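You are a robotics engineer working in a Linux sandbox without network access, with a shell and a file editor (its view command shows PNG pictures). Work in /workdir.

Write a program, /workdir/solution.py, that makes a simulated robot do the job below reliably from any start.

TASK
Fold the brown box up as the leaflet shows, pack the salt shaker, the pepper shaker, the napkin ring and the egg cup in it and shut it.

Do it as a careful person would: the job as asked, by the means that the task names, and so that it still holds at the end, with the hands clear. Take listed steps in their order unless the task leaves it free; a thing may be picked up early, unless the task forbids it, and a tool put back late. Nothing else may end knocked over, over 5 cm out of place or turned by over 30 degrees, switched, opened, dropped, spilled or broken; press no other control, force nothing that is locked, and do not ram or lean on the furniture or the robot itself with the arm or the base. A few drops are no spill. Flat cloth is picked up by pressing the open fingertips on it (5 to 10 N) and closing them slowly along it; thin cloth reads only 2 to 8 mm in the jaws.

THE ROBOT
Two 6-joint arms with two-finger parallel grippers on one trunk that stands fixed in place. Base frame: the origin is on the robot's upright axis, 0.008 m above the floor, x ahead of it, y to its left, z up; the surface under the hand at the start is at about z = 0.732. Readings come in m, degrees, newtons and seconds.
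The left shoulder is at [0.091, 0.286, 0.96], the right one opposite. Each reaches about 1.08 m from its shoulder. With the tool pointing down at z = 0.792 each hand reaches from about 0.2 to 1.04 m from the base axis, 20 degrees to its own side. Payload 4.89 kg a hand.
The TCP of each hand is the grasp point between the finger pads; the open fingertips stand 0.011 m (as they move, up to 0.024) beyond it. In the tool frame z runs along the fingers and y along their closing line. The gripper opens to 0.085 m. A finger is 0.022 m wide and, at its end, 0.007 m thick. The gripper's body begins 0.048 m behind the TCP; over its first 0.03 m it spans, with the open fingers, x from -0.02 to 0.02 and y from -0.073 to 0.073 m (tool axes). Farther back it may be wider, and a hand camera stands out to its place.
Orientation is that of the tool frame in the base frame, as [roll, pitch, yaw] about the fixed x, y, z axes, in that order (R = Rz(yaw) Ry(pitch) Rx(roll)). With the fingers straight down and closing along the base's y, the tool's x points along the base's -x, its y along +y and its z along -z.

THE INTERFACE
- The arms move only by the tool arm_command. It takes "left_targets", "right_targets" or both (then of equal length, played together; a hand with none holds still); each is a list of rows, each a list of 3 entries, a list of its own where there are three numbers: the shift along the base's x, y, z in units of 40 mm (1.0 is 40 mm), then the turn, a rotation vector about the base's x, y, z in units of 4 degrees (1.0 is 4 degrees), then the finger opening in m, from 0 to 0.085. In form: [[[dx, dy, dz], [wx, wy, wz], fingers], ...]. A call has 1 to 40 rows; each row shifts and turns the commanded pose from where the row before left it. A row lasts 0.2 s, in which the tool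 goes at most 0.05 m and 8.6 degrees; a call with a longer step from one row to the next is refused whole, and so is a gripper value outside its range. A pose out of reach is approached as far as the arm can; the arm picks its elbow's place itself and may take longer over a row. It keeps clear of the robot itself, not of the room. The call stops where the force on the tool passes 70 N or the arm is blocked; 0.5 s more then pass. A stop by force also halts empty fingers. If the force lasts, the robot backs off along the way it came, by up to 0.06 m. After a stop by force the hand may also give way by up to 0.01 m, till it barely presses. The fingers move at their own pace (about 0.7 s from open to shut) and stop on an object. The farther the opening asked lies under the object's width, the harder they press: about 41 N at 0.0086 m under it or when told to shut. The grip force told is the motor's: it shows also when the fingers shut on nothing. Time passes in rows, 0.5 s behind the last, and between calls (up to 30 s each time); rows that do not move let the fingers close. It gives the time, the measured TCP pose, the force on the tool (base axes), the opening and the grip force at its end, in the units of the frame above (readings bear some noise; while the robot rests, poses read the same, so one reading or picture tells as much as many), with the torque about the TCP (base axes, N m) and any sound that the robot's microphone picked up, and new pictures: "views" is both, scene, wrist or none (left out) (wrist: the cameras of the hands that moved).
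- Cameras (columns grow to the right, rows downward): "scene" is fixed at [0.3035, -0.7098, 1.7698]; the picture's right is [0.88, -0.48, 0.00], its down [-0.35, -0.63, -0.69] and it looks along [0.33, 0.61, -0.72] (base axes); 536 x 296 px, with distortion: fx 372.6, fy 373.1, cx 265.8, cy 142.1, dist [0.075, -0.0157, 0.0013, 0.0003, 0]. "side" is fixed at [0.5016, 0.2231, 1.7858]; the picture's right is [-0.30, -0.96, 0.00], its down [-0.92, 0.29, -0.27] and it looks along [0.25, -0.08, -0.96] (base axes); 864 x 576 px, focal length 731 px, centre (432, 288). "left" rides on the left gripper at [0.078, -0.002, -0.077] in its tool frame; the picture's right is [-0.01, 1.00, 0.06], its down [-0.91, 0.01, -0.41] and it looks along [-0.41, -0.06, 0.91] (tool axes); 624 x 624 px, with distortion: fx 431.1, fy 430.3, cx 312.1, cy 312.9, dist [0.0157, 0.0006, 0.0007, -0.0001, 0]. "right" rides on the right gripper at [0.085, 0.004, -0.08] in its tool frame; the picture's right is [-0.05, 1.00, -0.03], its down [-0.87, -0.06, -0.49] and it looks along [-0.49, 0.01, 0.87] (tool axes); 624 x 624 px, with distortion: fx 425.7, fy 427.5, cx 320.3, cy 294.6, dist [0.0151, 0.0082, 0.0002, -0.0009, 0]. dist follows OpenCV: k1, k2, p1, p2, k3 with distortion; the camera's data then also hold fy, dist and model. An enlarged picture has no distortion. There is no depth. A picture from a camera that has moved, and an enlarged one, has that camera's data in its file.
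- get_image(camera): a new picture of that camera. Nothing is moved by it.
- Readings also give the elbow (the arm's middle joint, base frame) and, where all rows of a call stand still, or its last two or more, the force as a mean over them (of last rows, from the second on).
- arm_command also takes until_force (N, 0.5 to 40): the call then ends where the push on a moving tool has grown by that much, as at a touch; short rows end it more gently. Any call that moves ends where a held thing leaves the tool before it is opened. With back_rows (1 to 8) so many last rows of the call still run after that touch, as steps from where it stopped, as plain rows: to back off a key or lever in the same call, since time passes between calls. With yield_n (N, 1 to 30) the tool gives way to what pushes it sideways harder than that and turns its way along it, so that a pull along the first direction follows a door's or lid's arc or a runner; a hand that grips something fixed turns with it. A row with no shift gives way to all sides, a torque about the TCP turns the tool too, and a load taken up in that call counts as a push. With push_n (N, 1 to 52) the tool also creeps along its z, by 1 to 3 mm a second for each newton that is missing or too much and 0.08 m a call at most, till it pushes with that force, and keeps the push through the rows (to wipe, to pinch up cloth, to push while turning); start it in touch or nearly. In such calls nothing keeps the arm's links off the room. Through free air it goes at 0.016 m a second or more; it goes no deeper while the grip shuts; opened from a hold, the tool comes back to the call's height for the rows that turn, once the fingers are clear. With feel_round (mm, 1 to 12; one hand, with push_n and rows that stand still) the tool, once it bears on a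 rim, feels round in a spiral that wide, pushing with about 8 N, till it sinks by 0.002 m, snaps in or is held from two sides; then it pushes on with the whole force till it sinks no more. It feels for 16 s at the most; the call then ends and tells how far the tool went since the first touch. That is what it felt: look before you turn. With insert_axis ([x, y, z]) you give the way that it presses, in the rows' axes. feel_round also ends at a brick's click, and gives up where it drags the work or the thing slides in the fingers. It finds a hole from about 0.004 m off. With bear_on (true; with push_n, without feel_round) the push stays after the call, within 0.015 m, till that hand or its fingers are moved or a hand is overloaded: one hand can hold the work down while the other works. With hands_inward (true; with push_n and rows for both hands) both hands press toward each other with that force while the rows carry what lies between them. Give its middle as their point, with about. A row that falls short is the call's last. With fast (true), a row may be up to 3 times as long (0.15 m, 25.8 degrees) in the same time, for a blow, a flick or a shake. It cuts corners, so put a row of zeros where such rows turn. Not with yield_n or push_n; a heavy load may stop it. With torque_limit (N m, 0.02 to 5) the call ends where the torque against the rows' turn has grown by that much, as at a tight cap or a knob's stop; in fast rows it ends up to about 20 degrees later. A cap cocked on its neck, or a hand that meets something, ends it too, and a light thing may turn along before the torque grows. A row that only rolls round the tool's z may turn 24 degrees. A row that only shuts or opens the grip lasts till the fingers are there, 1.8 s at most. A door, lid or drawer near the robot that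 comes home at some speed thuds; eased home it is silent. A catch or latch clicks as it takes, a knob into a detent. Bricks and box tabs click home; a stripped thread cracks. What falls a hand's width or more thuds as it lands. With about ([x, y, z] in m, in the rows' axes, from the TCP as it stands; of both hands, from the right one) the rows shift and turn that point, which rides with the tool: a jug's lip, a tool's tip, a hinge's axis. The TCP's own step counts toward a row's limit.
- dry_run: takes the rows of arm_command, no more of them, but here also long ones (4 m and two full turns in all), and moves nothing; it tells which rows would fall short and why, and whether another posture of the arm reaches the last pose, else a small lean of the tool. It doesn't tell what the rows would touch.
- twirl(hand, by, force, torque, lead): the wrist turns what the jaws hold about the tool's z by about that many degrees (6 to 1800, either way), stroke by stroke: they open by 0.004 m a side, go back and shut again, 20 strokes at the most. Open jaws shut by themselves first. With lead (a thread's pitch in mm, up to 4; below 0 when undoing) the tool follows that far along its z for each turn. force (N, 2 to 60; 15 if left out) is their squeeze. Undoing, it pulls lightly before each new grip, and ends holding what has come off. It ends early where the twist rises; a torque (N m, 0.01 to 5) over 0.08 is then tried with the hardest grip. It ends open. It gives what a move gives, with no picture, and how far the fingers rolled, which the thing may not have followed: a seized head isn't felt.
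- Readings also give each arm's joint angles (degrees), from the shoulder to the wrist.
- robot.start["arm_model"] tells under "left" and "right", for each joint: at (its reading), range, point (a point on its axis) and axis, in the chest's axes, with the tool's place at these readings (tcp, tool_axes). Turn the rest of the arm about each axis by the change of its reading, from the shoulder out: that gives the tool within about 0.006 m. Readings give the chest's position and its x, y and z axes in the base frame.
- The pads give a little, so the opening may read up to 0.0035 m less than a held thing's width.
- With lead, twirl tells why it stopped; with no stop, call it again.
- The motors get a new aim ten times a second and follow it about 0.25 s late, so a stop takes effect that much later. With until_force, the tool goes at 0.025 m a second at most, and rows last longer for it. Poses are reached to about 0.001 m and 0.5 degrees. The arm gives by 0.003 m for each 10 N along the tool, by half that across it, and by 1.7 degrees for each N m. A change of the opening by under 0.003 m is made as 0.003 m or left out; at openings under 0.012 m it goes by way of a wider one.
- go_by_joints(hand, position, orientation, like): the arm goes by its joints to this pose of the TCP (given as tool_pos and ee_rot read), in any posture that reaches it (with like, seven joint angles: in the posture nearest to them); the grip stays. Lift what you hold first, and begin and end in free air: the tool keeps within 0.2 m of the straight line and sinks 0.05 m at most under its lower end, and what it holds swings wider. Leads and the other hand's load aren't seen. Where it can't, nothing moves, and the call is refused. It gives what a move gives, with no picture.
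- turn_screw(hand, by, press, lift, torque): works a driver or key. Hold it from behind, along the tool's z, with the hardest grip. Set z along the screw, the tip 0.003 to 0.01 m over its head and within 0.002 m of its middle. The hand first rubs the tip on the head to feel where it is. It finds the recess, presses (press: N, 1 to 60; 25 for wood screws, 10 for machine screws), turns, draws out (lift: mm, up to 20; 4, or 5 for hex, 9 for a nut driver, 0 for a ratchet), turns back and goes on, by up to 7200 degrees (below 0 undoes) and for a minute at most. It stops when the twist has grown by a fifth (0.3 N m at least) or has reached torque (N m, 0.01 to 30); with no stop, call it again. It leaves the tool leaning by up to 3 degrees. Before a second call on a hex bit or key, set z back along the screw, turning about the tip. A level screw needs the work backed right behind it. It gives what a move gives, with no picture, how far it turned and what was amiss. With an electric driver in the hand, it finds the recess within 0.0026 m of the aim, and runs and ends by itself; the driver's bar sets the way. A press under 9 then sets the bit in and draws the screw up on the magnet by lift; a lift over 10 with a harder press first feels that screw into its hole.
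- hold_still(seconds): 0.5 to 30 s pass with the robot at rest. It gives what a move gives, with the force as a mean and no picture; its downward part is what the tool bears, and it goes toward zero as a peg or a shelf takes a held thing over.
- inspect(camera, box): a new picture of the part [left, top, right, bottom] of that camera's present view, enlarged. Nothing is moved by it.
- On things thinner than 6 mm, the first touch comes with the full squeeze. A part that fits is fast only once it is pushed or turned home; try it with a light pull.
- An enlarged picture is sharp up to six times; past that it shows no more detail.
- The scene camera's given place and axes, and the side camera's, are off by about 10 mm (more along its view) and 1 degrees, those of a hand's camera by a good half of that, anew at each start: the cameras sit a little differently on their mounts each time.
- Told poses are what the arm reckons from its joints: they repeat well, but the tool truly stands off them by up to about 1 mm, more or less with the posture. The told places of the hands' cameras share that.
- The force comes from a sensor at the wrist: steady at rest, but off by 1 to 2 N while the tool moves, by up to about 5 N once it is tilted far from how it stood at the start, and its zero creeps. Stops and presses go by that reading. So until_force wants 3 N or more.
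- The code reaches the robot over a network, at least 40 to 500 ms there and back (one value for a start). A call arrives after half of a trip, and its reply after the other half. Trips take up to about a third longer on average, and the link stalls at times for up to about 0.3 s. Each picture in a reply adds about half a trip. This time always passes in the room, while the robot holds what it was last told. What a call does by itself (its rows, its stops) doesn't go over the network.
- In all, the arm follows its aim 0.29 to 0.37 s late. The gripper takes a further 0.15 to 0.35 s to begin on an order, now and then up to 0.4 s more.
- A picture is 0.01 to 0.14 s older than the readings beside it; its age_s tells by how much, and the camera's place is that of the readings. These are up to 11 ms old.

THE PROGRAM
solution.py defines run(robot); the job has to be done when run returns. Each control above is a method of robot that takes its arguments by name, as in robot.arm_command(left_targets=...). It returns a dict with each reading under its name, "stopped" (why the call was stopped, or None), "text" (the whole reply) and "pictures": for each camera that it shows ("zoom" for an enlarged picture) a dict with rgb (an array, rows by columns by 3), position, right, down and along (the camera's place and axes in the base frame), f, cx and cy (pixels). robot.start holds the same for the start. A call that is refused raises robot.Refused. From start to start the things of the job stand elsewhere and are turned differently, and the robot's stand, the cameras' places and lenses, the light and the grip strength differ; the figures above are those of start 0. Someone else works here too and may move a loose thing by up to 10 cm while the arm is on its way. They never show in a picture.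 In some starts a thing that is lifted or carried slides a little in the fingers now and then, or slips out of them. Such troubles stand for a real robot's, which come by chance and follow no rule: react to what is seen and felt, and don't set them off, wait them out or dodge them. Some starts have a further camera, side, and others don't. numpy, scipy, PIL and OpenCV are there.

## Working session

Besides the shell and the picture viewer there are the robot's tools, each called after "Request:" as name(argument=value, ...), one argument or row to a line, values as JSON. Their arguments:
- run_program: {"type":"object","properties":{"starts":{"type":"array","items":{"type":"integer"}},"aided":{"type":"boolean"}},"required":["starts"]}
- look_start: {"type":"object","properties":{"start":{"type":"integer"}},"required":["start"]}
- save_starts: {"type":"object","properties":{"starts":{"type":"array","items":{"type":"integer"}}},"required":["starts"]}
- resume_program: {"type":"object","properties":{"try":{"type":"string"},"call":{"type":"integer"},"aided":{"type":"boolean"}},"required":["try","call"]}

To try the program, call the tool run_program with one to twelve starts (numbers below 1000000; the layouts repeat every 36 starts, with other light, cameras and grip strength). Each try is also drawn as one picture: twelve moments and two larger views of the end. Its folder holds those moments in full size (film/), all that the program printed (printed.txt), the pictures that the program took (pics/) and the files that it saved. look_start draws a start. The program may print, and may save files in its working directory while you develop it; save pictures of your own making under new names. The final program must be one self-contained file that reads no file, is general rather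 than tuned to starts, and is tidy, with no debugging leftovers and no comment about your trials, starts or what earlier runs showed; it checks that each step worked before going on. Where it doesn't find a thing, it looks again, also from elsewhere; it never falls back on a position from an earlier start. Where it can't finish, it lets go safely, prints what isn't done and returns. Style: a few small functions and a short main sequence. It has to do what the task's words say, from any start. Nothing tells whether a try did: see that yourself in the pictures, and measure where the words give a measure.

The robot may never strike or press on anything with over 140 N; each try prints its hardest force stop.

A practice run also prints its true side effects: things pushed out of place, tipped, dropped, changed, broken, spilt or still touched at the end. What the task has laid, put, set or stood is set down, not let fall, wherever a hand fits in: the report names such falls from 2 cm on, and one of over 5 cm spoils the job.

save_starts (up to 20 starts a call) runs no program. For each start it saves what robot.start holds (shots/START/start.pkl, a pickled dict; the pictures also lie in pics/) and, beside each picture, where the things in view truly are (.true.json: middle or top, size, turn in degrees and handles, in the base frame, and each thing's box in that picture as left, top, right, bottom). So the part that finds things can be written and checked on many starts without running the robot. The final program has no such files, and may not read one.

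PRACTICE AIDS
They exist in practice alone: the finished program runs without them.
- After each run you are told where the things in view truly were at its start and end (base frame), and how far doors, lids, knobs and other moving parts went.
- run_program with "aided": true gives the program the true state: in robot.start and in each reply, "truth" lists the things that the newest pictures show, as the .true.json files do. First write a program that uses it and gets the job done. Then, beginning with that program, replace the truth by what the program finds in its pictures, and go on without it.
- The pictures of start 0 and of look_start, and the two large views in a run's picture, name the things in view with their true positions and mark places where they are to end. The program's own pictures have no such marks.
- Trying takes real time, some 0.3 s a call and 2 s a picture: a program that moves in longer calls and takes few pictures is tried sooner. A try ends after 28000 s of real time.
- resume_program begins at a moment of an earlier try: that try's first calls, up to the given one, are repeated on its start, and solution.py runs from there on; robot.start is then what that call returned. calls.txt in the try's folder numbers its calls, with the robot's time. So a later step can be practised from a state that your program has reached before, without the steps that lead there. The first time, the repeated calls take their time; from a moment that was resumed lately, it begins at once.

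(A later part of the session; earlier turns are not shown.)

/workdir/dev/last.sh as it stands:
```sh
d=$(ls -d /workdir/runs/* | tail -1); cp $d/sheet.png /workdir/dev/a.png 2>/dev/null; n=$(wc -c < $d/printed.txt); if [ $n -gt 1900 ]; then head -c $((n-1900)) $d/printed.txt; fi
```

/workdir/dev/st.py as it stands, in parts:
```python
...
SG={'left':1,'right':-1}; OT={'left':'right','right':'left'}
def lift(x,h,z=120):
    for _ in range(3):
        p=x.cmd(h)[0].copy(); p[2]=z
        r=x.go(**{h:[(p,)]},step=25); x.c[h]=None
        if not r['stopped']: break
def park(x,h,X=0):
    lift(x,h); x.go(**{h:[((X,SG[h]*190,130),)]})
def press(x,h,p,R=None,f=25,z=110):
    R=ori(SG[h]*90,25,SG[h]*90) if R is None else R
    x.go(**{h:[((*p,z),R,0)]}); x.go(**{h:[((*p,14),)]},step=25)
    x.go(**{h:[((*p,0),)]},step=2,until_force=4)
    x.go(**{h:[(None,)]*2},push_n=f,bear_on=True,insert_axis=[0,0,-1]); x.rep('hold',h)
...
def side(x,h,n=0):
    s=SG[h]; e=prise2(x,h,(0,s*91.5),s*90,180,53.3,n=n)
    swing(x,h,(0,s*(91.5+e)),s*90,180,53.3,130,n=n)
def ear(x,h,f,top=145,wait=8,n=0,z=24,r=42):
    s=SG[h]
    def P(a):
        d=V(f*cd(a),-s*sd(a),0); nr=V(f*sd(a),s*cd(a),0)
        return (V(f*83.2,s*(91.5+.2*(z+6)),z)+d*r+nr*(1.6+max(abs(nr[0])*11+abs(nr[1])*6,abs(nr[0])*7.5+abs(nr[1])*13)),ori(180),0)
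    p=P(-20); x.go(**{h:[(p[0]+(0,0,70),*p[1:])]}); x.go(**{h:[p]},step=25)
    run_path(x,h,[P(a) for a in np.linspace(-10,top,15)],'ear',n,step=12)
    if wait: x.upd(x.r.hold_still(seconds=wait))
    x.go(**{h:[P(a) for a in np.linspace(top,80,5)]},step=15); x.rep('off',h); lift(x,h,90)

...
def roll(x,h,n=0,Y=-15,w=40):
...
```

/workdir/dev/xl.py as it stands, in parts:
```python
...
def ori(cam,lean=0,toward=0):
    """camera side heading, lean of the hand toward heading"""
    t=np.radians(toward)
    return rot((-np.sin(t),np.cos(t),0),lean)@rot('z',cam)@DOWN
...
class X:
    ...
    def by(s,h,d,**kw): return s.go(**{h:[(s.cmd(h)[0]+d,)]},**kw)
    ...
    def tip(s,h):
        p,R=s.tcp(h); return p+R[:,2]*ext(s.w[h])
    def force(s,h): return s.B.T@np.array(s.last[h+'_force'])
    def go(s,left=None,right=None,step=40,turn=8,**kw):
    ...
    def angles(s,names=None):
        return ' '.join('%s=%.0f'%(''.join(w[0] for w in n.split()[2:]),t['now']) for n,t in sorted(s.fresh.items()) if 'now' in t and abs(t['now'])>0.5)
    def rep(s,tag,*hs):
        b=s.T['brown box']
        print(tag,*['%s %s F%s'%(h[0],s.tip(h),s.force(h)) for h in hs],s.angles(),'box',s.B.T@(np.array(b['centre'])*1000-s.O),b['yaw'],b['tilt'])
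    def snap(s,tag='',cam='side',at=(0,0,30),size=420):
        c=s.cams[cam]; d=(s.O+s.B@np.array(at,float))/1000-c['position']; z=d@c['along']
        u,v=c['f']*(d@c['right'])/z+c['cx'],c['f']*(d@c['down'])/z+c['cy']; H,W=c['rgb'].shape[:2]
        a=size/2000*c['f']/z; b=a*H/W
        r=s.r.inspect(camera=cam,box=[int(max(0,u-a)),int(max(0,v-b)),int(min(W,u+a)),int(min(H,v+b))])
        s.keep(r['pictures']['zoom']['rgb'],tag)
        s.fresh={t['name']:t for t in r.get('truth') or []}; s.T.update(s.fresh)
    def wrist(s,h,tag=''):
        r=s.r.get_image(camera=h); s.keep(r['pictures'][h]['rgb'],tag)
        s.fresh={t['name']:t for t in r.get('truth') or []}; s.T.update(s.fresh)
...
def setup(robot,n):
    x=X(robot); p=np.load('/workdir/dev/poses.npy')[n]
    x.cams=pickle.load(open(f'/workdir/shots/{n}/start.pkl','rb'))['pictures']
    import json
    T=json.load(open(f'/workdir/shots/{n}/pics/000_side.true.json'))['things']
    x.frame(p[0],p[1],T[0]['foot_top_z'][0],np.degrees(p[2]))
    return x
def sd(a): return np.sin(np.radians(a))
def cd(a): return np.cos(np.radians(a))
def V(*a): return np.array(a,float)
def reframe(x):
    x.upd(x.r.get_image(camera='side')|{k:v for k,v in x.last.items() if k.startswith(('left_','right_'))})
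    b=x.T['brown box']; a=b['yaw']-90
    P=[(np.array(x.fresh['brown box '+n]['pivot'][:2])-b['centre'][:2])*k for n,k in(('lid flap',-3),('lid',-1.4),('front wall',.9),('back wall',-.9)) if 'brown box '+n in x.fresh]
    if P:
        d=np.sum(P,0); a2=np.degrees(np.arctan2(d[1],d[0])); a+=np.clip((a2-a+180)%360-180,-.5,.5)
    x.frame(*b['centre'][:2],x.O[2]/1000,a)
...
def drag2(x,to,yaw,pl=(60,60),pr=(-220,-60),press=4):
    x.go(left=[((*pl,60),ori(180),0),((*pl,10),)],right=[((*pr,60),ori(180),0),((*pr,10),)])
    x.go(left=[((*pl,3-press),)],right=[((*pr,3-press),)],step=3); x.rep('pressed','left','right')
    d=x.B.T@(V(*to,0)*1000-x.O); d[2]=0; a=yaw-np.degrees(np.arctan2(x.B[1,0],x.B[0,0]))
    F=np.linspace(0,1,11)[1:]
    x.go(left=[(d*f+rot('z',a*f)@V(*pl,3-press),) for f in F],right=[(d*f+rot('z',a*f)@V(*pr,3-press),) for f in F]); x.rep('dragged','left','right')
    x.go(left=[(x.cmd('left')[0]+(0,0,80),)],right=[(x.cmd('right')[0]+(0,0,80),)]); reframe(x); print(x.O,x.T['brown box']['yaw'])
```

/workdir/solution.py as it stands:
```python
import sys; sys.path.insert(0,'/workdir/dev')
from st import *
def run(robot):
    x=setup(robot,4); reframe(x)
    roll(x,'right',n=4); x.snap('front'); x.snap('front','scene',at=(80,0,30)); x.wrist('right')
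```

Request:
resume_program(
  try="016_start4",
  call=110,
  aided=true,
)

```text
start 4: the program ran to its end; ended at 305 s after 26 calls; force stops 0; side effects: order box is still touched; picture: runs/018_start4/film.png
truly, at the start (base frame, m): brown box middle [0.668, 0.071, 0.74], turned 90.0 degrees; salt shaker middle [0.599, 0.45, 0.759], turned 166.0 degrees; brown box inside top [0.666, 0.071, 0.741], turned 90.0 degrees; pepper shaker middle [0.599, 0.343, 0.759], turned -15.0 degrees; napkin ring middle [0.729, 0.277, 0.752], turned -40.0 degrees; egg cup middle [0.785, 0.341, 0.758], turned 59.0 degrees; brown box left back ear middle [0.555, -0.047, 0.74], turned to 0.0 degrees (shut 90.0, open 0.0); brown box back wall middle [0.554, 0.071, 0.74], turned to -0.0 degrees (shut 90.0, open 0.0); brown box left side middle [0.667, -0.047, 0.74], turned to 0.0 degrees (shut 90.0, open 0.0); brown box left lid wing middle [0.443, -0.036, 0.74], turned to 0.0 degrees (shut 90.0, open 0.0); brown box lid middle [0.446, 0.072, 0.74], turned to 0.0 degrees (shut 90.0, open 0.0); brown box right back ear middle [0.556, 0.189, 0.74], turned to 0.0 degrees (shut 90.0, open 0.0); brown box left front ear middle [0.78, -0.047, 0.74], turned to -0.0 degrees (shut 90.0, open 0.0); brown box right lid wing middle [0.443, 0.179, 0.74], turned to 0.0 degrees (shut 90.0, open 0.0); brown box lid flap middle [0.343, 0.072, 0.74], turned to 0.0 degrees (shut 90.0, open 0.0); brown box right side middle [0.668, 0.189, 0.74], turned to 0.0 degrees (shut 90.0, open 0.0)
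truly, at the end (base frame, m): brown box middle [0.632, 0.01, 0.74], turned 90.0 degrees; salt shaker middle [0.599, 0.45, 0.759], turned 166.0 degrees; brown box inside top [0.63, 0.01, 0.741], turned 90.0 degrees; pepper shaker middle [0.599, 0.343, 0.759], turned -15.0 degrees; napkin ring middle [0.729, 0.277, 0.752], turned -40.0 degrees; egg cup middle [0.785, 0.341, 0.758], turned 59.0 degrees; brown box right side middle [0.632, 0.109, 0.765], turned to 72.4 degrees (shut 90.0, open 0.0); brown box inner wall middle [0.746, 0.009, 0.815], turned to 35.5 degrees (shut 90.0, open 0.0); brown box right back ear middle [0.52, 0.11, 0.765], turned to 0.0 degrees (shut 90.0, open 0.0); brown box back wall middle [0.518, 0.01, 0.74], turned to 0.0 degrees (shut 90.0, open 0.0); brown box wall top middle [0.75, 0.009, 0.787], turned to 11.9 degrees (shut 90.0, open 0.0); brown box left front ear middle [0.718, -0.063, 0.774], turned to 83.6 degrees (shut 90.0, open 0.0); brown box front wall middle [0.734, 0.009, 0.762], turned to 55.2 degrees (shut 90.0, open 0.0); brown box right front ear middle [0.718, 0.081, 0.774], turned to 84.7 degrees (shut 90.0, open 0.0); brown box left side middle [0.631, -0.09, 0.765], turned to 71.8 degrees (shut 90.0, open 0.0); brown box left back ear middle [0.519, -0.09, 0.765], turned to 0.0 degrees (shut 90.0, open 0.0)
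truly, parts that move: brown box left back ear turns from 90 (shut) to 0 (open) degrees: 0 at the start, 0 to 0 on the way, 0 at the end; brown box back wall turns from 90 (shut) to 0 (open) degrees: -0 at the start, -0 to -0 on the way, 0 at the end; brown box left side turns from 90 (shut) to 0 (open) degrees: 0 at the start, 0 to 77.1 on the way, 71.8 at the end; brown box left lid wing turns from 90 (shut) to 0 (open) degrees: 0 at the start, 0 to 0 on the way, 0 at the end; brown box lid turns from 90 (shut) to 0 (open) degrees: 0 at the start, 0 to 0 on the way, 0 at the end; brown box right back ear turns from 90 (shut) to 0 (open) degrees: 0 at the start, 0 to 0 on the way, 0 at the end; brown box left front ear turns from 90 (shut) to 0 (open) degrees: -0 at the start, -0 to 137.4 on the way, 83.6 at the end; brown box right lid wing turns from 90 (shut) to 0 (open) degrees: 0 at the start, 0 to 0 on the way, 0 at the end
table 61.1 0.5 r [181.7 -14.6   3.6] F[-0.1  2.   4.1] lfe=84 ls=72 rfe=85 rs=72 box [0. 0. 2.] 90.0 0
edge 54.0 0.7 r [174.2 -15.5   3.8] F[ 7.5 -0.3  0. ] lfe=84 ls=72 rfe=85 rs=72 box [-0. -1.  2.] 90.0 0
prise r [140.9 -15.7  53.8] F[ 7.1 -3.4  6.4] iw=40 lfe=84 ls=72 rfe=85 rs=72 wt=28 box [-0. -1.  2.] 90.0 0
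let r [175.1 -15.6  27.3] F[-0.1  0.1 -0.1] iw=15 lfe=84 ls=72 rfe=85 rs=72 wt=9 box [-0. -1.  2.] 90.0 0
   > right hand out of reach, approached as far as the arm can: row 2 (row 2: joint 3 at its end (1 is at the shoulder); short by 0.009 m and 1.0 degrees)
over r [173.  -15.9  49.8] F[ 3.6 -1.3  0.7] fw=7 iw=32 lfe=84 ls=72 rfe=85 rs=72 wt=23 box [-2. -1.  2.] 90.0 0
over r [149.4 -15.   76.3] F[ 2.5  0.6 -0.2] fw=29 iw=35 lfe=84 ls=72 rfe=85 rs=72 wt=26 box [-2. -1.  2.] 90.0 0
over r [121.4 -15.4  89.3] F[2.6 0.8 0.3] fw=54 iw=34 lfe=84 ls=72 rfe=85 rs=72 wt=25 box [-2. -1.  2.] 90.0 0
over r [ 82.  -15.1  85.5] F[1.4 1.  1.7] fw=80 iw=35 lfe=86 ls=72 rfe=86 rs=72 wt=26 box [-1. -1.  2.] 90.0 0
over r [ 73.4 -15.3  75.5] F[ 0.1 -0.4  6.3] fw=86 iw=42 lfe=95 ls=72 rfe=95 rs=72 wt=26 box [-1. -1.  2.] 90.0 0
over r [ 67.6 -14.9  66.2] F[-4.9 -1.9 16.8] fw=90 iw=58 lfe=103 ls=74 rfe=103 rs=74 wt=19 box [-1. -1.  2.] 90.0 0
down r [ 64.6 -14.5  45.2] F[ 5.8  0.4 16.1] fw=95 iw=66 lfe=118 ls=77 rfe=118 rs=77 wt=19 box [-1. -1.  2.] 90.0 0
down r [ 67.  -14.6  35.7] F[ 2.8  0.3 18.2] fw=100 iw=60 lfe=137 ls=71 rfe=138 rs=72 wt=18 box [-1. -1.  2.] 90.0 0
down r [ 69.4 -14.8  35.4] F[-5.9 -2.5 23.7] fw=97 iw=62 lfe=134 ls=70 rfe=133 rs=70 wt=18 box [-1. -1.  2.] 90.0 0
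down r [ 72.2 -15.   35.8] F[-13.6  -3.6  26.7] fw=94 iw=64 lfe=129 ls=68 rfe=128 rs=69 wt=18 box [-1. -1.  2.] 90.0 0
pinch 37.3 r [ 74.2 -14.8  35.4] F[-8.2 -2.2 24.5] fw=92 iw=66 lfe=130 ls=70 rfe=129 rs=70 wt=20 box [-1. -1.  2.] 90.0 0
open r [ 73.2 -14.5  33.5] F[-9.6 -2.3 20.4] fw=97 iw=62 lfe=133 ls=73 rfe=132 rs=73 wt=19 box [-0. -1.  2.] 90.0 0
up r [ 75.4 -15.  123.7] F[ 0.1  0.4 -0.1] fw=55 iw=36 lfe=84 ls=72 rfe=85 rs=72 wt=12 box [-0. -1.  2.] 90.0 0
```

```bash
cd /workdir; sh dev/last.sh
```

```text
table 61.1 0.5 r [181.7 -14.6   3.6] F[-0.1  2.   4.1] lfe=84 ls=72 rfe=85 rs=72 box [0. 0. 2.] 90.0 0
edge 54.0 0.7 r [174.2 -15.5   3.8] F[ 7.5 -0.3  0. ] lfe=84 ls=72 rfe=8
```

View /workdir/dev/a.png

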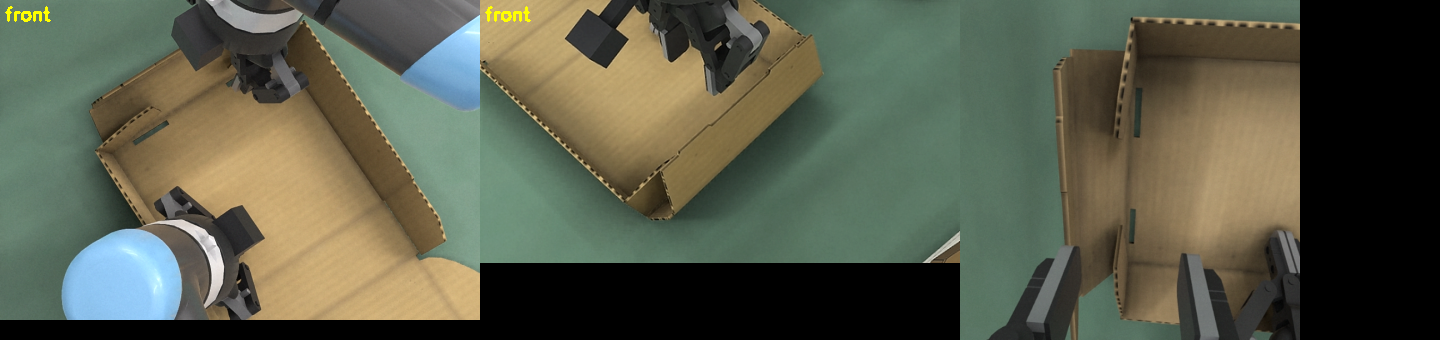

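```bash
cd /workdir; cat runs/013_start4/printed.txt | cut -c1-140; cat runs/013_start4/solution.py | tail -15
```

```text
to122 r [ -0.1 -77.5  36.3] F[-0.3 -3.1  0.7] ls=122 box [-1.  1.  2.] 90.0 0
off r [  -0.2 -149.7   34.9] F[-0.1  0.5  0.1] ls=65 box [0. 1. 2.] 90.0 0
to122 r [ -0.4 -77.2  35.9] F[-0.6 -3.   0.8] ls=123 box [0. 1. 2.] 90.0 0
held r [  0.  -77.1  36. ] F[ 0.5 -2.2  0. ] ls=123 box [0. 1. 2.] 90.0 0
off r [   0.  -150.    34.7] F[-0.2  0.5 -0.2] ls=72 box [0. 1. 2.] 90.0 0
to140 r [  0.2 -67.4  29.4] F[-1.1 -5.5  3.2] lbe=-4 lfe=-4 ls=137 box [0. 1. 2.] 90.0 0
off r [   0.1 -149.5   34.2] F[0.  0.6 0.2] lbe=-1 lfe=-1 ls=76 box [0. 1. 2.] 90.0 0
to155 r [  0.1 -63.2  23.9] F[ -1.9 -14.5  12.7] lbe=-22 lfe=-22 ls=146 box [1. 1. 2.] 90.0 0
off r [  -0.4 -150.5   33.5] F[ 0.   0.9 -0.2] lbe=-10 lfe=-10 ls=81 box [1. 1. 2.] 90.0 0
wait lbe=-10 lfe=-10 ls=81 box [1. 1. 2.] 90.0 0
def run(robot):
    x=setup(robot,4); reframe(x)
    x.by('left',(0,0,80)); x.c={}
    hold(x,'left',(0,60),ori(90,25,90))
    def P(a,r=40,l=0):
        return fingerpose((0,-91.5),-90,180,r*cd(a)+(1.6+6)*sd(a),1.6+r*sd(a)-1.6*cd(a),l,0)
    x.go(right=[(None,None,0)])
    x.go(right=[((0,-150,60),),((0,-150,30),),((0,-125,35),)],step=20)
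    for a,t in ((122,0),(122,20),(140,0),(155,0),(168,0),(177,0)):
        x.go(right=[P(b) for b in np.linspace(90,a,8)],step=8); x.rep('to%d'%a,'right')
        if t: x.upd(robot.hold_still(seconds=t)); x.rep('held','right')
        f=np.linalg.norm(x.force('right'))
        x.go(right=[P(b) for b in np.linspace(a,90,6)]+[((0,-150,35),)],step=10); x.rep('off','right')
        if f>12: break
    x.upd(robot.hold_still(seconds=25)); x.rep('wait')
```

```bash
cd /workdir
sed -i 's/180,53.3,130,n=n)/180,53.3,157,n=n,wait=12)/' dev/st.py
sed -i 's/s\*(91.5+.2\*(z+6))/s*(91.5+.06*(z+6))/; s/p=P(-20);/p=P(-30);/; s/np.linspace(-10,top,15)/np.linspace(-20,top,15)/' dev/st.py
cat > solution.py <<'EOF'
import sys; sys.path.insert(0,'/workdir/dev')
from st import *
def run(robot):
    x=setup(robot,4); reframe(x)
    drag2(x,(.565,-.01),0,pr=(-110,-70))
    park(x,'right'); park(x,'left')
    press(x,'right',(0,-55)); side(x,'left'); x.snap('side1'); park(x,'left'); park(x,'right'); reframe(x)
    press(x,'left',(0,45)); side(x,'right'); x.snap('side2')
    ear(x,'right',1); x.snap('ear1'); park(x,'right'); park(x,'left'); reframe(x)
    press(x,'right',(-45,-45)); ear(x,'left',1); x.snap('ear2')
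    roll(x,'left',n=4,Y=15); x.snap('front'); x.snap('front','scene',at=(80,0,30)); x.wrist('left')
EOF
```

```text
(no output)
```

Request:
run_program(
  starts=[4],
  aided=true,
)

```text
start 4: the program ran to its end; ended at 223 s after 99 calls; force stops 0; side effects: order box is still touched; picture: runs/019_start4/film.png
truly, at the start (base frame, m): brown box middle [0.668, 0.071, 0.74], turned 90.0 degrees; salt shaker middle [0.599, 0.45, 0.759], turned 166.0 degrees; brown box inside top [0.666, 0.071, 0.741], turned 90.0 degrees; pepper shaker middle [0.599, 0.343, 0.759], turned -15.0 degrees; napkin ring middle [0.729, 0.277, 0.752], turned -40.0 degrees; egg cup middle [0.785, 0.341, 0.758], turned 59.0 degrees; brown box left back ear middle [0.555, -0.047, 0.74], turned to 0.0 degrees (shut 90.0, open 0.0); brown box back wall middle [0.554, 0.071, 0.74], turned to -0.0 degrees (shut 90.0, open 0.0); brown box left side middle [0.667, -0.047, 0.74], turned to 0.0 degrees (shut 90.0, open 0.0); brown box left lid wing middle [0.443, -0.036, 0.74], turned to 0.0 degrees (shut 90.0, open 0.0); brown box lid middle [0.446, 0.072, 0.74], turned to 0.0 degrees (shut 90.0, open 0.0); brown box right back ear middle [0.556, 0.189, 0.74], turned to 0.0 degrees (shut 90.0, open 0.0); brown box left front ear middle [0.78, -0.047, 0.74], turned to -0.0 degrees (shut 90.0, open 0.0); brown box right lid wing middle [0.443, 0.179, 0.74], turned to 0.0 degrees (shut 90.0, open 0.0); brown box lid flap middle [0.343, 0.072, 0.74], turned to 0.0 degrees (shut 90.0, open 0.0); brown box right side middle [0.668, 0.189, 0.74], turned to 0.0 degrees (shut 90.0, open 0.0)
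truly, at the end (base frame, m): brown box middle [0.546, -0.028, 0.74], turned 89.0 degrees; salt shaker middle [0.599, 0.45, 0.759], turned 166.0 degrees; brown box inside top [0.545, -0.028, 0.741], turned 89.0 degrees; pepper shaker middle [0.599, 0.343, 0.759], turned -15.0 degrees; napkin ring middle [0.729, 0.277, 0.752], turned -40.0 degrees; egg cup middle [0.785, 0.341, 0.758], turned 59.0 degrees; brown box left side middle [0.545, -0.121, 0.767], turned to 86.5 degrees (shut 90.0, open 0.0); brown box left front ear middle [0.63, -0.093, 0.768], turned to 87.3 degrees (shut 90.0, open 0.0); brown box back wall middle [0.433, -0.026, 0.74], turned to 0.2 degrees (shut 90.0, open 0.0); brown box right front ear middle [0.649, 0.041, 0.768], turned to 51.4 degrees (shut 90.0, open 0.0); brown box right side middle [0.548, 0.066, 0.767], turned to 85.1 degrees (shut 90.0, open 0.0); brown box left back ear middle [0.433, -0.126, 0.766], turned to -14.2 degrees (shut 90.0, open 0.0); brown box front wall middle [0.66, -0.03, 0.74], turned to -0.0 degrees (shut 90.0, open 0.0); brown box wall top middle [0.69, -0.03, 0.74], turned to 1.2 degrees (shut 90.0, open 0.0); brown box inner wall middle [0.719, -0.031, 0.741], turned to 1.3 degrees (shut 90.0, open 0.0); brown box right back ear middle [0.436, 0.074, 0.766], turned to -13.0 degrees (shut 90.0, open 0.0)
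truly, parts that move: brown box left back ear turns from 90 (shut) to 0 (open) degrees: 0 at the start, -33.3 to 0.1 on the way, -14.2 at the end; brown box back wall turns from 90 (shut) to 0 (open) degrees: -0 at the start, -0 to 0.2 on the way, 0.2 at the end; brown box left side turns from 90 (shut) to 0 (open) degrees: 0 at the start, 0 to 148 on the way, 86.5 at the end; brown box left lid wing turns from 90 (shut) to 0 (open) degrees: 0 at the start, 0 to 0.1 on the way, 0.1 at the end; brown box lid turns from 90 (shut) to 0 (open) degrees: 0 at the start, 0 to 0 on the way, -0 at the end; brown box right back ear turns from 90 (shut) to 0 (open) degrees: 0 at the start, -27.9 to 0.1 on the way, -13 at the end; brown box left front ear turns from 90 (shut) to 0 (open) degrees: -0 at the start, -33.3 to 148.3 on the way, 87.3 at the end; brown box right lid wing turns from 90 (shut) to 0 (open) degrees: 0 at the start, 0 to 0.1 on the way, 0.1 at the end
=1 box [1.9 3.  2. ] 90.0 0
hold r [-45.7 -45.7   7.3] F[-6.4 -0.3 24. ] lbe=-16 lfe=88 ls=81 rbe=-13 rfe=-13 rs=87 box [0. 0. 2.] 90.0 0
ear l [60.  54.4 25.5] F[ 6.4 -2.4  1. ] iw=1 lbe=-14 lfe=87 ls=86 rbe=-13 rfe=93 rs=84 wt=1 box [-37. -29.   2.] 89.0 0
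off l [104.   54.   24.4] F[-0.5 -0.3 -0.5] iw=1 lbe=-14 lfe=87 ls=86 rbe=-13 rfe=54 rs=86 wt=1 box [-37. -29.   2.] 89.0 0
table 61.2 0.8 l [181.6  15.    3.9] F[-0.4 -0.3  4.5] iw=1 lbe=-14 lfe=87 ls=86 rbe=-13 rfe=54 rs=86 wt=1 box [-36. -29.   2.] 89.0 0
edge 46.4 1.3 l [167.   15.2   4.4] F[ 0.  -0.3  1.4] iw=1 lbe=-14 lfe=87 ls=86 rbe=-13 rfe=54 rs=86 wt=1 box [-36. -28.   2.] 89.0 0
prise l [130.3  15.3  50.4] F[ 0.  -0.6 -0.3] iw=1 lbe=-14 lfe=87 ls=86 rbe=-13 rfe=54 rs=86 wt=1 box [-36. -28.   2.] 89.0 0
let l [166.5  15.4  27.3] F[-0.8 -1.1 -0.3] iw=1 lbe=-14 lfe=87 ls=86 rbe=-13 rfe=54 rs=86 wt=1 box [-36. -28.   2.] 89.0 0
over l [179.2  15.2  46.4] F[-0.1 -0.7 -0.9] iw=1 lbe=-14 lfe=87 ls=86 rbe=-13 rfe=54 rs=86 wt=1 box [-36. -28.   2.] 89.0 0
over l [157.  15.  73.] F[-0.3 -0.9 -0.4] iw=1 lbe=-14 lfe=87 ls=86 rbe=-13 rfe=54 rs=86 wt=1 box [-36. -28.   2.] 89.0 0
over l [128.6  15.   85.1] F[ 0.1 -0.7 -0.5] iw=1 lbe=-14 lfe=87 ls=86 rbe=-13 rfe=54 rs=86 wt=1 box [-36. -28.   2.] 89.0 0
over l [89.4 15.  81.9] F[-0.2 -0.8 -0.4] iw=1 lbe=-14 lfe=87 ls=86 rbe=-13 rfe=54 rs=86 wt=1 box [-36. -28.   2.] 89.0 0
over l [81.1 15.2 69.5] F[-0.3 -0.8  0.1] iw=1 lbe=-14 lfe=87 ls=86 rbe=-13 rfe=54 rs=86 wt=1 box [-36. -28.   2.] 89.0 0
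over l [76.9 14.9 54.9] F[-0.7 -0.4 -0.1] iw=1 lbe=-14 lfe=87 ls=86 rbe=-13 rfe=54 rs=86 wt=1 box [-36. -28.   2.] 89.0 0
down l [68.  14.9 33.4] F[-0.1 -0.3  0. ] iw=1 lbe=-14 lfe=87 ls=86 rbe=-13 rfe=54 rs=86 wt=1 box [-36. -28.   2.] 89.0 0
down l [71.6 14.7 23. ] F[-0.6  0.  -0.2] iw=1 lbe=-14 lfe=87 ls=86 rbe=-13 rfe=54 rs=86 wt=1 box [-36. -28.   2.] 89.0 0
down l [76.9 15.2 21. ] F[-0.8 -0.1  0. ] iw=1 lbe=-14 lfe=87 ls=86 rbe=-13 rfe=54 rs=86 wt=1 box [-36. -28.   2.] 89.0 0
down l [83.6 14.8 20.5] F[-0.3 -0.1 -0.1] iw=1 lbe=-14 lfe=87 ls=86 rbe=-13 rfe=50 rs=86 wt=1 box [-36. -28.   2.] 89.0 0
pinch 9.2 l [82.  13.5 21.3] F[-2.6 -3.4  0.2] iw=1 lbe=-14 lfe=87 ls=86 rbe=-13 rfe=52 rs=85 wt=1 box [-36. -28.   2.] 89.0 0
open l [83.4 15.6 21.1] F[-0.6 -0.3 -0.3] iw=1 lbe=-14 lfe=87 ls=86 rbe=-13 rfe=51 rs=85 wt=1 box [-36. -28.   2.] 89.0 0
up l [ 83.1  15.5 120.9] F[-0.5 -0.1 -0.5] iw=1 lbe=-14 lfe=87 ls=86 rbe=-13 rfe=51 rs=85 wt=1 box [-36. -28.   2.] 89.0 0
```

```bash
cd /workdir; sh dev/last.sh
```

```text
pressed l [60.3 59.7  3.4] F[-2.1  1.1  8.5] r [-110.3  -69.5    2.9] F[-1.7 -1.2  8.9]  box [0. 0. 2.] 90.0 0
dragged l [-40.2 -21.    3.6] F[2.7 2.4 9.5] r [-211.4 -149.6    2.8] F[ 3.3  2.8 10.1]  box [-87.7 -73.3   2. ] 89.0 0
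[580.  -2. 738.] 89.0
hold r [  0.6 -55.4   7.2] F[-6.1 -0.6 23.2]  box [0. 0. 2.] 89.0 0
table 60.1 1.1 l [ -0.4 129.1   4.2] F[-0.9  0.8  4.7]  box [0. 0. 2.] 89.0 0
edge 52.0 1.1 l [ -0.6 120.7   4.1] F[ 0.7  8.  -0.4]  box [0. 0. 2.] 89.0 0
prise l [ -0.7 108.6  36.5] F[0.9 8.7 0.5] rs=38 box [0. 0. 2.] 89.0 0
let l [ -0.5 124.3  19.7] F[-0.6 -0.   0.1] rs=14 box [0. 0. 2.] 89.0 0
swing l [ 0.6 40.6 30.3] F[-1.9  8.6 14.4] rbe=-16 rfe=-16 rs=143 box [0. 0. 2.] 89.0 0
off l [ 0.7 86.8 98.5] F[-2.1  1.2 -1.5] rbe=-13 rfe=-13 rs=87 box [ 0. -1.  2.] 89.0 0
hold l [ 0.1 45.7  7.6] F[-8.   2.7 23.3] rbe=-13 rfe=-13 rs=87 box [1. 0. 2.] 89.0 0
table 59.7 0.6 r [  -0.  -128.8    3.7] F[-2.   0.3  5.1] rbe=-13 rfe=-13 rs=87 box [1. 0. 2.] 89.0 0
edge 52.1 0.5 r [   0.1 -120.6    3.5] F[-1.5 -8.5  2.1] rbe=-13 rfe=-13 rs=87 box [1. 0. 2.] 89.0 0
prise r [   0.1 -108.6   36. ] F[ 1.5 -9.3  1.7] ls=38 rbe=-13 rfe=-13 rs=87 box [1. 1. 2.] 89.0 0
let r [  -0.7 -124.4   18.8] F[-0.   0.8 -0.2] ls=14 rbe=-13 rfe=-13 rs=87 box [1. 1. 2.] 89.0 0
swing r [  0.  -40.6  29.3] F[-3.4 -7.8 15.4] lbe=-17 lfe=-17 ls=144 rbe=-13 rfe=-13 rs=87 box [1. 1. 2.] 89.0 0
off r [ -1.1 -87.   98.4] F[ 0.2  0.6 -0.6] lbe=-16 lfe=-16 ls=88 rbe=-13 rfe=-13 rs=87 box [2. 1. 2.] 89.0 0
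ear r [ 57.5 -54.9  24.4] F[0.7 0.6 0.6] lbe=-16 lfe=148 ls=82 rbe=-13 rfe=-13 rs=87 wt=1 box [1.9 3.  2. ] 90.0 0
off r [103.3 -54.1  24.8] F[-0.3  0.1 -0.2] lbe=-16 lfe=88 ls=81 rbe=-13 rfe=-13 rs=87 wt=1 box [1.9 3.  2. ] 90.0 0
hold r [-45.7 -45.7   7.3] F[-6.4 -0.3 24. ] lbe=-16 lfe=88 ls=81 rbe=-13 rfe=-13 rs=87 box [0. 0. 2.] 90.0 0
ear l [60.  54.4 25.5] F[ 6.4 -2.4  1. ] iw=1 lbe=-14 lfe=87 ls=86 rbe=-13 rfe=93 rs=84 wt=1 box [-37. -29.   2.] 89.0 0
off l [104.   54.   24.4] F[-0.5 -0.3 -0.5] iw=1 lbe=-14 lfe=87 ls=86 rbe=-13 rfe=54 rs=86 wt=1 box [-37. -29.   2.] 89.0 0
table 61.2 0.8 l [181.6  15.    3.9] F[-0.4 -0.3  4.5] iw=1 lbe=-14 lfe=87 ls=86 rbe=-13 rfe=54 rs=86 wt=1 box [-36. -29.   2.] 89.0 0
edge 46.4 1.3 l [167.   15.2   4.4] F[ 0.  -0.3  1.4] iw=1 lbe=-14 lfe=87 ls=86 rb
```

View /workdir/dev/a.png

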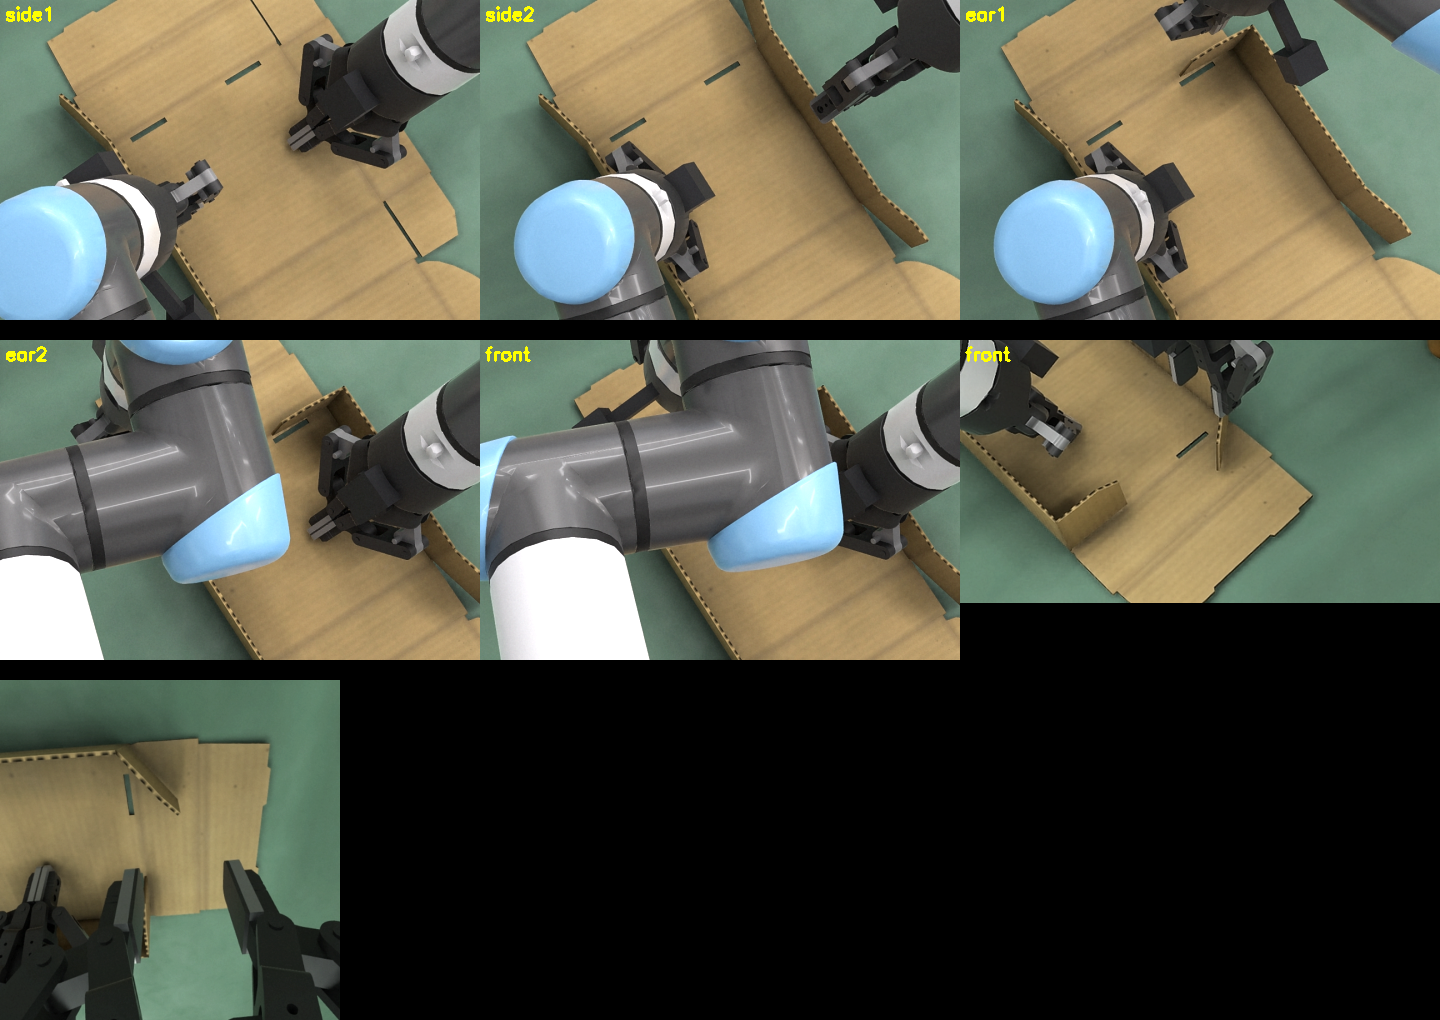

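```bash
cd /workdir; python3 - <<'EOF'
s=open('dev/xl.py').read()
s=s.replace("print(tag,*['%s %s F%s'","print('%.0f'%s.last['time_s'],tag,*['%s %s F%s'").replace("s.B.T@(np.array(b['centre'])*1000-s.O),b['yaw'],b['tilt'])","'%.0f,%.0f,%.0f'%tuple(s.B.T@(np.array(b['centre'])*1000-s.O)),int(b['yaw']),b['tilt'] or '')")
s=s.replace("""        return ' '.join('%s=%.0f'%(''.join(w[0] for w in n.split()[2:]),t['now']) for n,t in sorted(s.fresh.items()) if 'now' in t and abs(t['now'])>0.5)""",
"""        A={''.join(w[0] for w in n.split()[2:]):round(t['now']) for n,t in sorted(s.fresh.items()) if 'now' in t}
        old=s.__dict__.setdefault('A',{}); out=' '.join('%s=%d'%(k,v) for k,v in A.items() if old.get(k,0)!=v); old.update(A); return out""")
open('dev/xl.py','w').write(s)
s=open('dev/st.py').read()
a=s.index("def ear("); b=s.index("    p=P(-30)")
s=s[:a]+'''def ear(x,h,f,top=143,wait=8,n=0,r=42):
    s=SG[h]
    def P(a):
        d=V(f*cd(a),-s*sd(a),0); nr=V(f*sd(a),s*cd(a),0); z=np.interp(a,(0,100),(14,24))
        return (V(f*83.2,s*93,z)+d*r+nr*(1.6+max(abs(nr[0])*11+abs(nr[1])*6,abs(nr[0])*7.5+abs(nr[1])*13)),ori(180,np.interp(a,(40,120),(10,0)),s*90),0)
'''+s[b:]
open('dev/st.py','w').write(s)
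EOF
cat > solution.py <<'EOF'
import sys; sys.path.insert(0,'/workdir/dev')
from st import *
def run(robot):
    x=setup(robot,4); reframe(x)
    press(x,'right',(-45,-45)); ear(x,'left',1,n=2); x.snap('ear2')
    roll(x,'left',n=4,Y=15); x.snap('front'); x.snap('front','scene',at=(80,0,30)); x.wrist('left')
EOF
grep get_image runs/019_start4/calls.txt
```

```text
1 0.2 s get_image
6 10.7 s get_image
32 69.2 s get_image
61 144.2 s get_image
99 222.8 s get_image
```

Request:
resume_program(
  try="019_start4",
  call=61,
  aided=true,
)

```text
start 4: the program ran to its end; ended at 235 s after 44 calls; force stops 0; side effects: order box is still touched; picture: runs/020_start4/film.png
truly, at the start (base frame, m): brown box middle [0.668, 0.071, 0.74], turned 90.0 degrees; salt shaker middle [0.599, 0.45, 0.759], turned 166.0 degrees; brown box inside top [0.666, 0.071, 0.741], turned 90.0 degrees; pepper shaker middle [0.599, 0.343, 0.759], turned -15.0 degrees; napkin ring middle [0.729, 0.277, 0.752], turned -40.0 degrees; egg cup middle [0.785, 0.341, 0.758], turned 59.0 degrees; brown box left back ear middle [0.555, -0.047, 0.74], turned to 0.0 degrees (shut 90.0, open 0.0); brown box back wall middle [0.554, 0.071, 0.74], turned to -0.0 degrees (shut 90.0, open 0.0); brown box left side middle [0.667, -0.047, 0.74], turned to 0.0 degrees (shut 90.0, open 0.0); brown box left lid wing middle [0.443, -0.036, 0.74], turned to 0.0 degrees (shut 90.0, open 0.0); brown box lid middle [0.446, 0.072, 0.74], turned to 0.0 degrees (shut 90.0, open 0.0); brown box right back ear middle [0.556, 0.189, 0.74], turned to 0.0 degrees (shut 90.0, open 0.0); brown box left front ear middle [0.78, -0.047, 0.74], turned to -0.0 degrees (shut 90.0, open 0.0);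 brown box right lid wing middle [0.443, 0.179, 0.74], turned to 0.0 degrees (shut 90.0, open 0.0); brown box lid flap middle [0.343, 0.072, 0.74], turned to 0.0 degrees (shut 90.0, open 0.0); brown box right side middle [0.668, 0.189, 0.74], turned to 0.0 degrees (shut 90.0, open 0.0)
truly, at the end (base frame, m): brown box middle [0.583, 0.0, 0.74], turned 91.0 degrees; salt shaker middle [0.599, 0.45, 0.759], turned 166.0 degrees; brown box inside top [0.582, 0.0, 0.741], turned 91.0 degrees; pepper shaker middle [0.599, 0.343, 0.759], turned -15.0 degrees; napkin ring middle [0.729, 0.277, 0.752], turned -40.0 degrees; egg cup middle [0.785, 0.341, 0.758], turned 59.0 degrees; brown box left side middle [0.584, -0.092, 0.767], turned to 88.1 degrees (shut 90.0, open 0.0); brown box left back ear middle [0.473, -0.101, 0.766], turned to -15.9 degrees (shut 90.0, open 0.0); brown box inner wall middle [0.679, 0.001, 0.799], turned to 66.6 degrees (shut 90.0, open 0.0); brown box back wall middle [0.47, -0.001, 0.74], turned to 0.0 degrees (shut 90.0, open 0.0); brown box wall top middle [0.703, 0.001, 0.785], turned to 37.6 degrees (shut 90.0, open 0.0); brown box front wall middle [0.687, 0.001, 0.761], turned to 51.7 degrees (shut 90.0, open 0.0); brown box right front ear middle [0.668, 0.065, 0.768], turned to 85.5 degrees (shut 90.0, open 0.0); brown box left front ear middle [0.668, -0.062, 0.767], turned to 87.6 degrees (shut 90.0, open 0.0); brown box right side middle [0.582, 0.093, 0.767], turned to 87.6 degrees (shut 90.0, open 0.0); brown box right back ear middle [0.471, 0.098, 0.766], turned to -13.0 degrees (shut 90.0, open 0.0)
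truly, parts that move: brown box left back ear turns from 90 (shut) to 0 (open) degrees: 0 at the start, -33.3 to 0.1 on the way, -15.9 at the end; brown box back wall turns from 90 (shut) to 0 (open) degrees: -0 at the start, -0 to -0 on the way, 0 at the end; brown box left side turns from 90 (shut) to 0 (open) degrees: 0 at the start, 0 to 148 on the way, 88.1 at the end; brown box left lid wing turns from 90 (shut) to 0 (open) degrees: 0 at the start, 0 to 0.1 on the way, 0.1 at the end; brown box lid turns from 90 (shut) to 0 (open) degrees: 0 at the start, 0 to 0 on the way, -0 at the end; brown box right back ear turns from 90 (shut) to 0 (open) degrees: 0 at the start, -27.9 to 0.1 on the way, -13 at the end; brown box left front ear turns from 90 (shut) to 0 (open) degrees: -0 at the start, -33.3 to 148.3 on the way, 87.6 at the end; brown box right lid wing turns from 90 (shut) to 0 (open) degrees: 0 at the start, 0 to 0.1 on the way, 0.1 at the end
154 hold r [-45.3 -45.5   7.2] F[-6.2 -0.4 24.4] lbe=-16 lfe=88 ls=81 rbe=-13 rfe=-13 rs=87 box 0,0,2 90 
160 ear l [122.6 114.1  14.1] F[-1.2  0.6 -0.7] rfe=-12 wt=1 box 1,0,2 90 
162 ear l [127.9  98.4  15.8] F[-0.7  1.3 -0.5] rfe=9 box 1,0,2 90 
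163 ear l [126.4  80.6  17.5] F[-0.5  1.6 -1.7] rfe=33 rs=90 box 1,0,2 90 
164 ear l [116.8  63.6  20.3] F[ 0.1  1.7 -1.3] rfe=60 box 1,0,2 90 
166 ear l [100.6  52.4  22.5] F[ 0.3  0.2 -0.4] rfe=86 box 1,0,2 90 
168 ear l [83.4 48.9 22.8] F[ 0.2 -0.4 -0.2] rfe=110 rs=88 box 1,0,2 90 
169 ear l [67.4 51.2 22.7] F[ 0.7 -0.6 -0.2] rfe=131 rs=87 box 1,0,2 90 
170 ear l [60.4 55.2 23.3] F[ 0.4 -0.6 -0.1] rfe=141 rs=84 box 1,0,2 90 
181 off l [104.8  54.5  21.5] F[-0.9  0.  -0.4] rfe=84 rs=83 box 1,0,2 90 
190 table 60.7 1.2 l [181.2  15.1   4.2] F[-0.9 -0.3  4.2]  box 2,0,2 90 
192 edge 55.0 1.3 l [174.8  15.7   4.3] F[ 9.5 -0.5 -0.7]  box 1,0,2 90 
195 prise l [142.   15.6  54.2] F[6.4 1.7 6.7] iw=19 wt=49 box 1,0,2 90 
197 let l [175.8  15.1  27.5] F[-0.3 -0.4 -0.7] iw=6 wt=22 box 1,0,2 90 
204 over l [179.7  15.   46.6] F[ 1.4 -0.7 -1. ] fw=13 iw=12 wt=37 box 1,0,2 90 
206 over l [157.2  15.2  73.3] F[ 1.8 -0.9 -0.6] fw=32 iw=14 wt=43 box 1,0,2 90 
208 over l [129.3  15.3  86.1] F[ 1.7 -1.1  0. ] fw=56 wt=42 box 1,0,2 90 
210 over l [90.3 15.  82.9] F[ 1.2 -0.5  1.8] fw=80 rfe=88 wt=43 box 1,0,2 90 
211 over l [81.  15.2 71. ] F[-0.6 -0.3  4.5] fw=82 iw=17 wt=56 box 1,0,2 90 
213 over l [77.  15.  57.4] F[-0.9  0.1  5.9] fw=83 iw=38 lfe=89 ls=83 wt=57 box 1,0,2 90 
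217 down l [69.4 14.6 34.7] F[1.6 0.3 3.9] fw=91 iw=62 lfe=94 ls=87 rfe=94 rs=87 wt=65 box 1,0,2 90 
219 down l [72.9 14.9 26.1] F[ 2.1 -0.3  5.9] fw=90 iw=74 lfe=93 rfe=93 wt=68 box 1,0,2 90 
221 down l [78.7 15.3 22.2] F[ 2.1 -0.2  3.5] fw=89 iw=95 lfe=90 ls=88 rfe=90 rs=88 wt=66 box 1,0,2 91 
223 down l [84.3 15.3 21.7] F[ 1.8 -0.7  1.5] fw=90 iw=113 wt=67 box 1,0,2 91 
230 pinch 9.7 l [84.3 15.3 21.8] F[ 1.8 -0.8  1.5]  box 1,0,2 91 
232 open l [83.2 15.2 21.5] F[-1.9  0.8  1. ] fw=88 iw=98 lfe=89 rfe=89 wt=56 box 1,0,2 91 
234 up l [ 83.1  14.9 120.9] F[-0.1  0.1 -0.6] fw=52 iw=67 lfe=88 rfe=86 wt=38 box 1,0,2 91
```

```bash
cd /workdir; sh dev/last.sh
```

```text
154 hold r [-45.3 -45.5   7.2] F[-6.2 -0.4 24.4] lbe=-16 lfe=88 ls=81 rbe=-13 rfe=-13 rs=87 box 0,0,2 90 
160 ear l [122.6 114.1  14.1] F[-1.2  0.6 -0.7] rfe=-12 wt=1 box 1,0,2 90 
162 ear l [127.9  98.4  15.8] F[-0.7  1.3 -0.5] rfe=9 box 1,0,2 90 
163 ear l [1
```

View /workdir/dev/a.png

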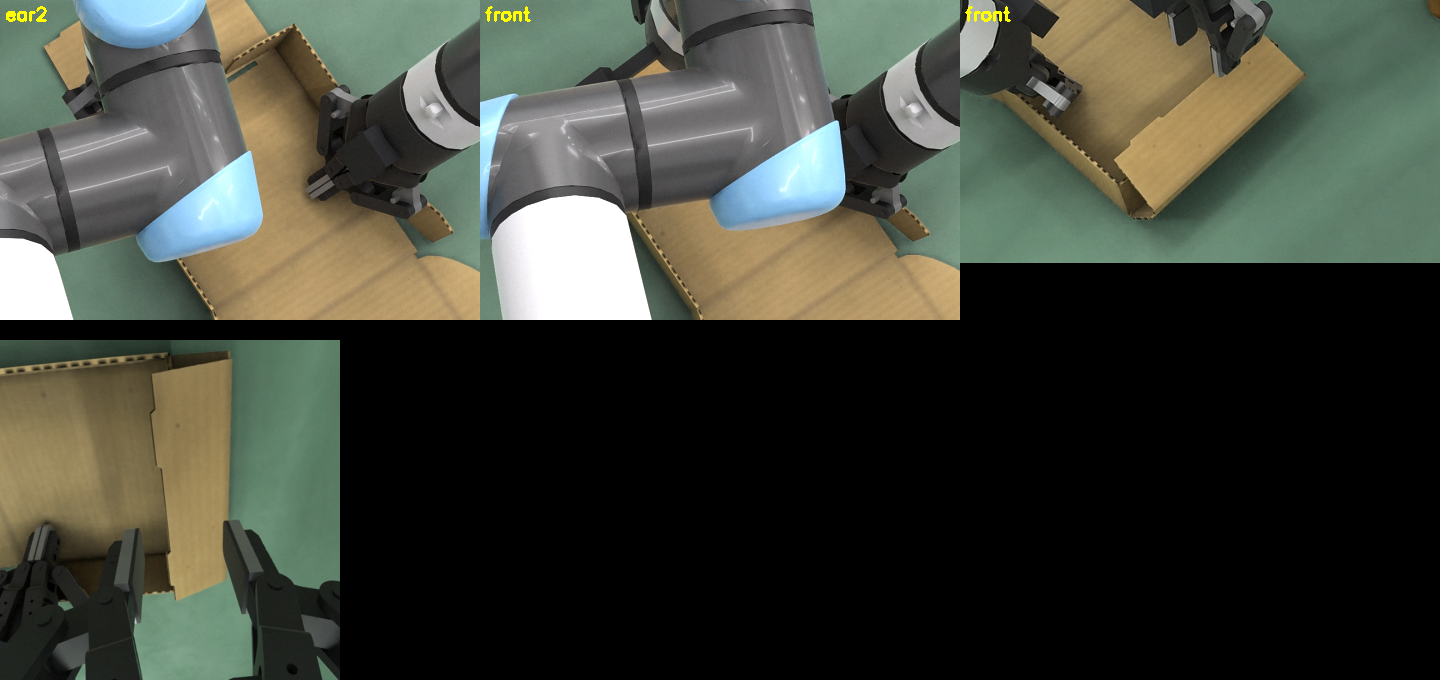

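```bash
cd /workdir
cat > solution.py <<'EOF'
import sys; sys.path.insert(0,'/workdir/dev')
from st import *
def run(robot):
    x=setup(robot,4); reframe(x); h='left'
    x.go(left=[(None,None,7)]*3); x.rep('pinch %.1f %.1f'%(x.last[h+'_width']*1000,x.last[h+'_gripper_force']),h)
    for k in range(8):
        r=x.by(h,(0,0,-3),step=1.5); x.rep('push',h)
        if r['stopped'] or x.force(h)[2]>55 or x.tip(h)[2]<10: break
    x.go(**{h:[(x.tip(h),)]})
    x.go(**{h:[(None,None,40)]*3}); x.rep('open',h); lift(x,h); x.rep('up',h)
    x.snap('front'); x.snap('front','scene',at=(80,0,30)); x.wrist('left')
EOF
tail -9 runs/020_start4/calls.txt
```

```text
97 219.1 s arm_command
98 221.2 s arm_command
99 223.2 s arm_command
100 229.5 s arm_command
101 231.9 s arm_command
102 233.6 s arm_command
103 233.9 s inspect
104 234.3 s inspect
105 234.8 s get_image
```

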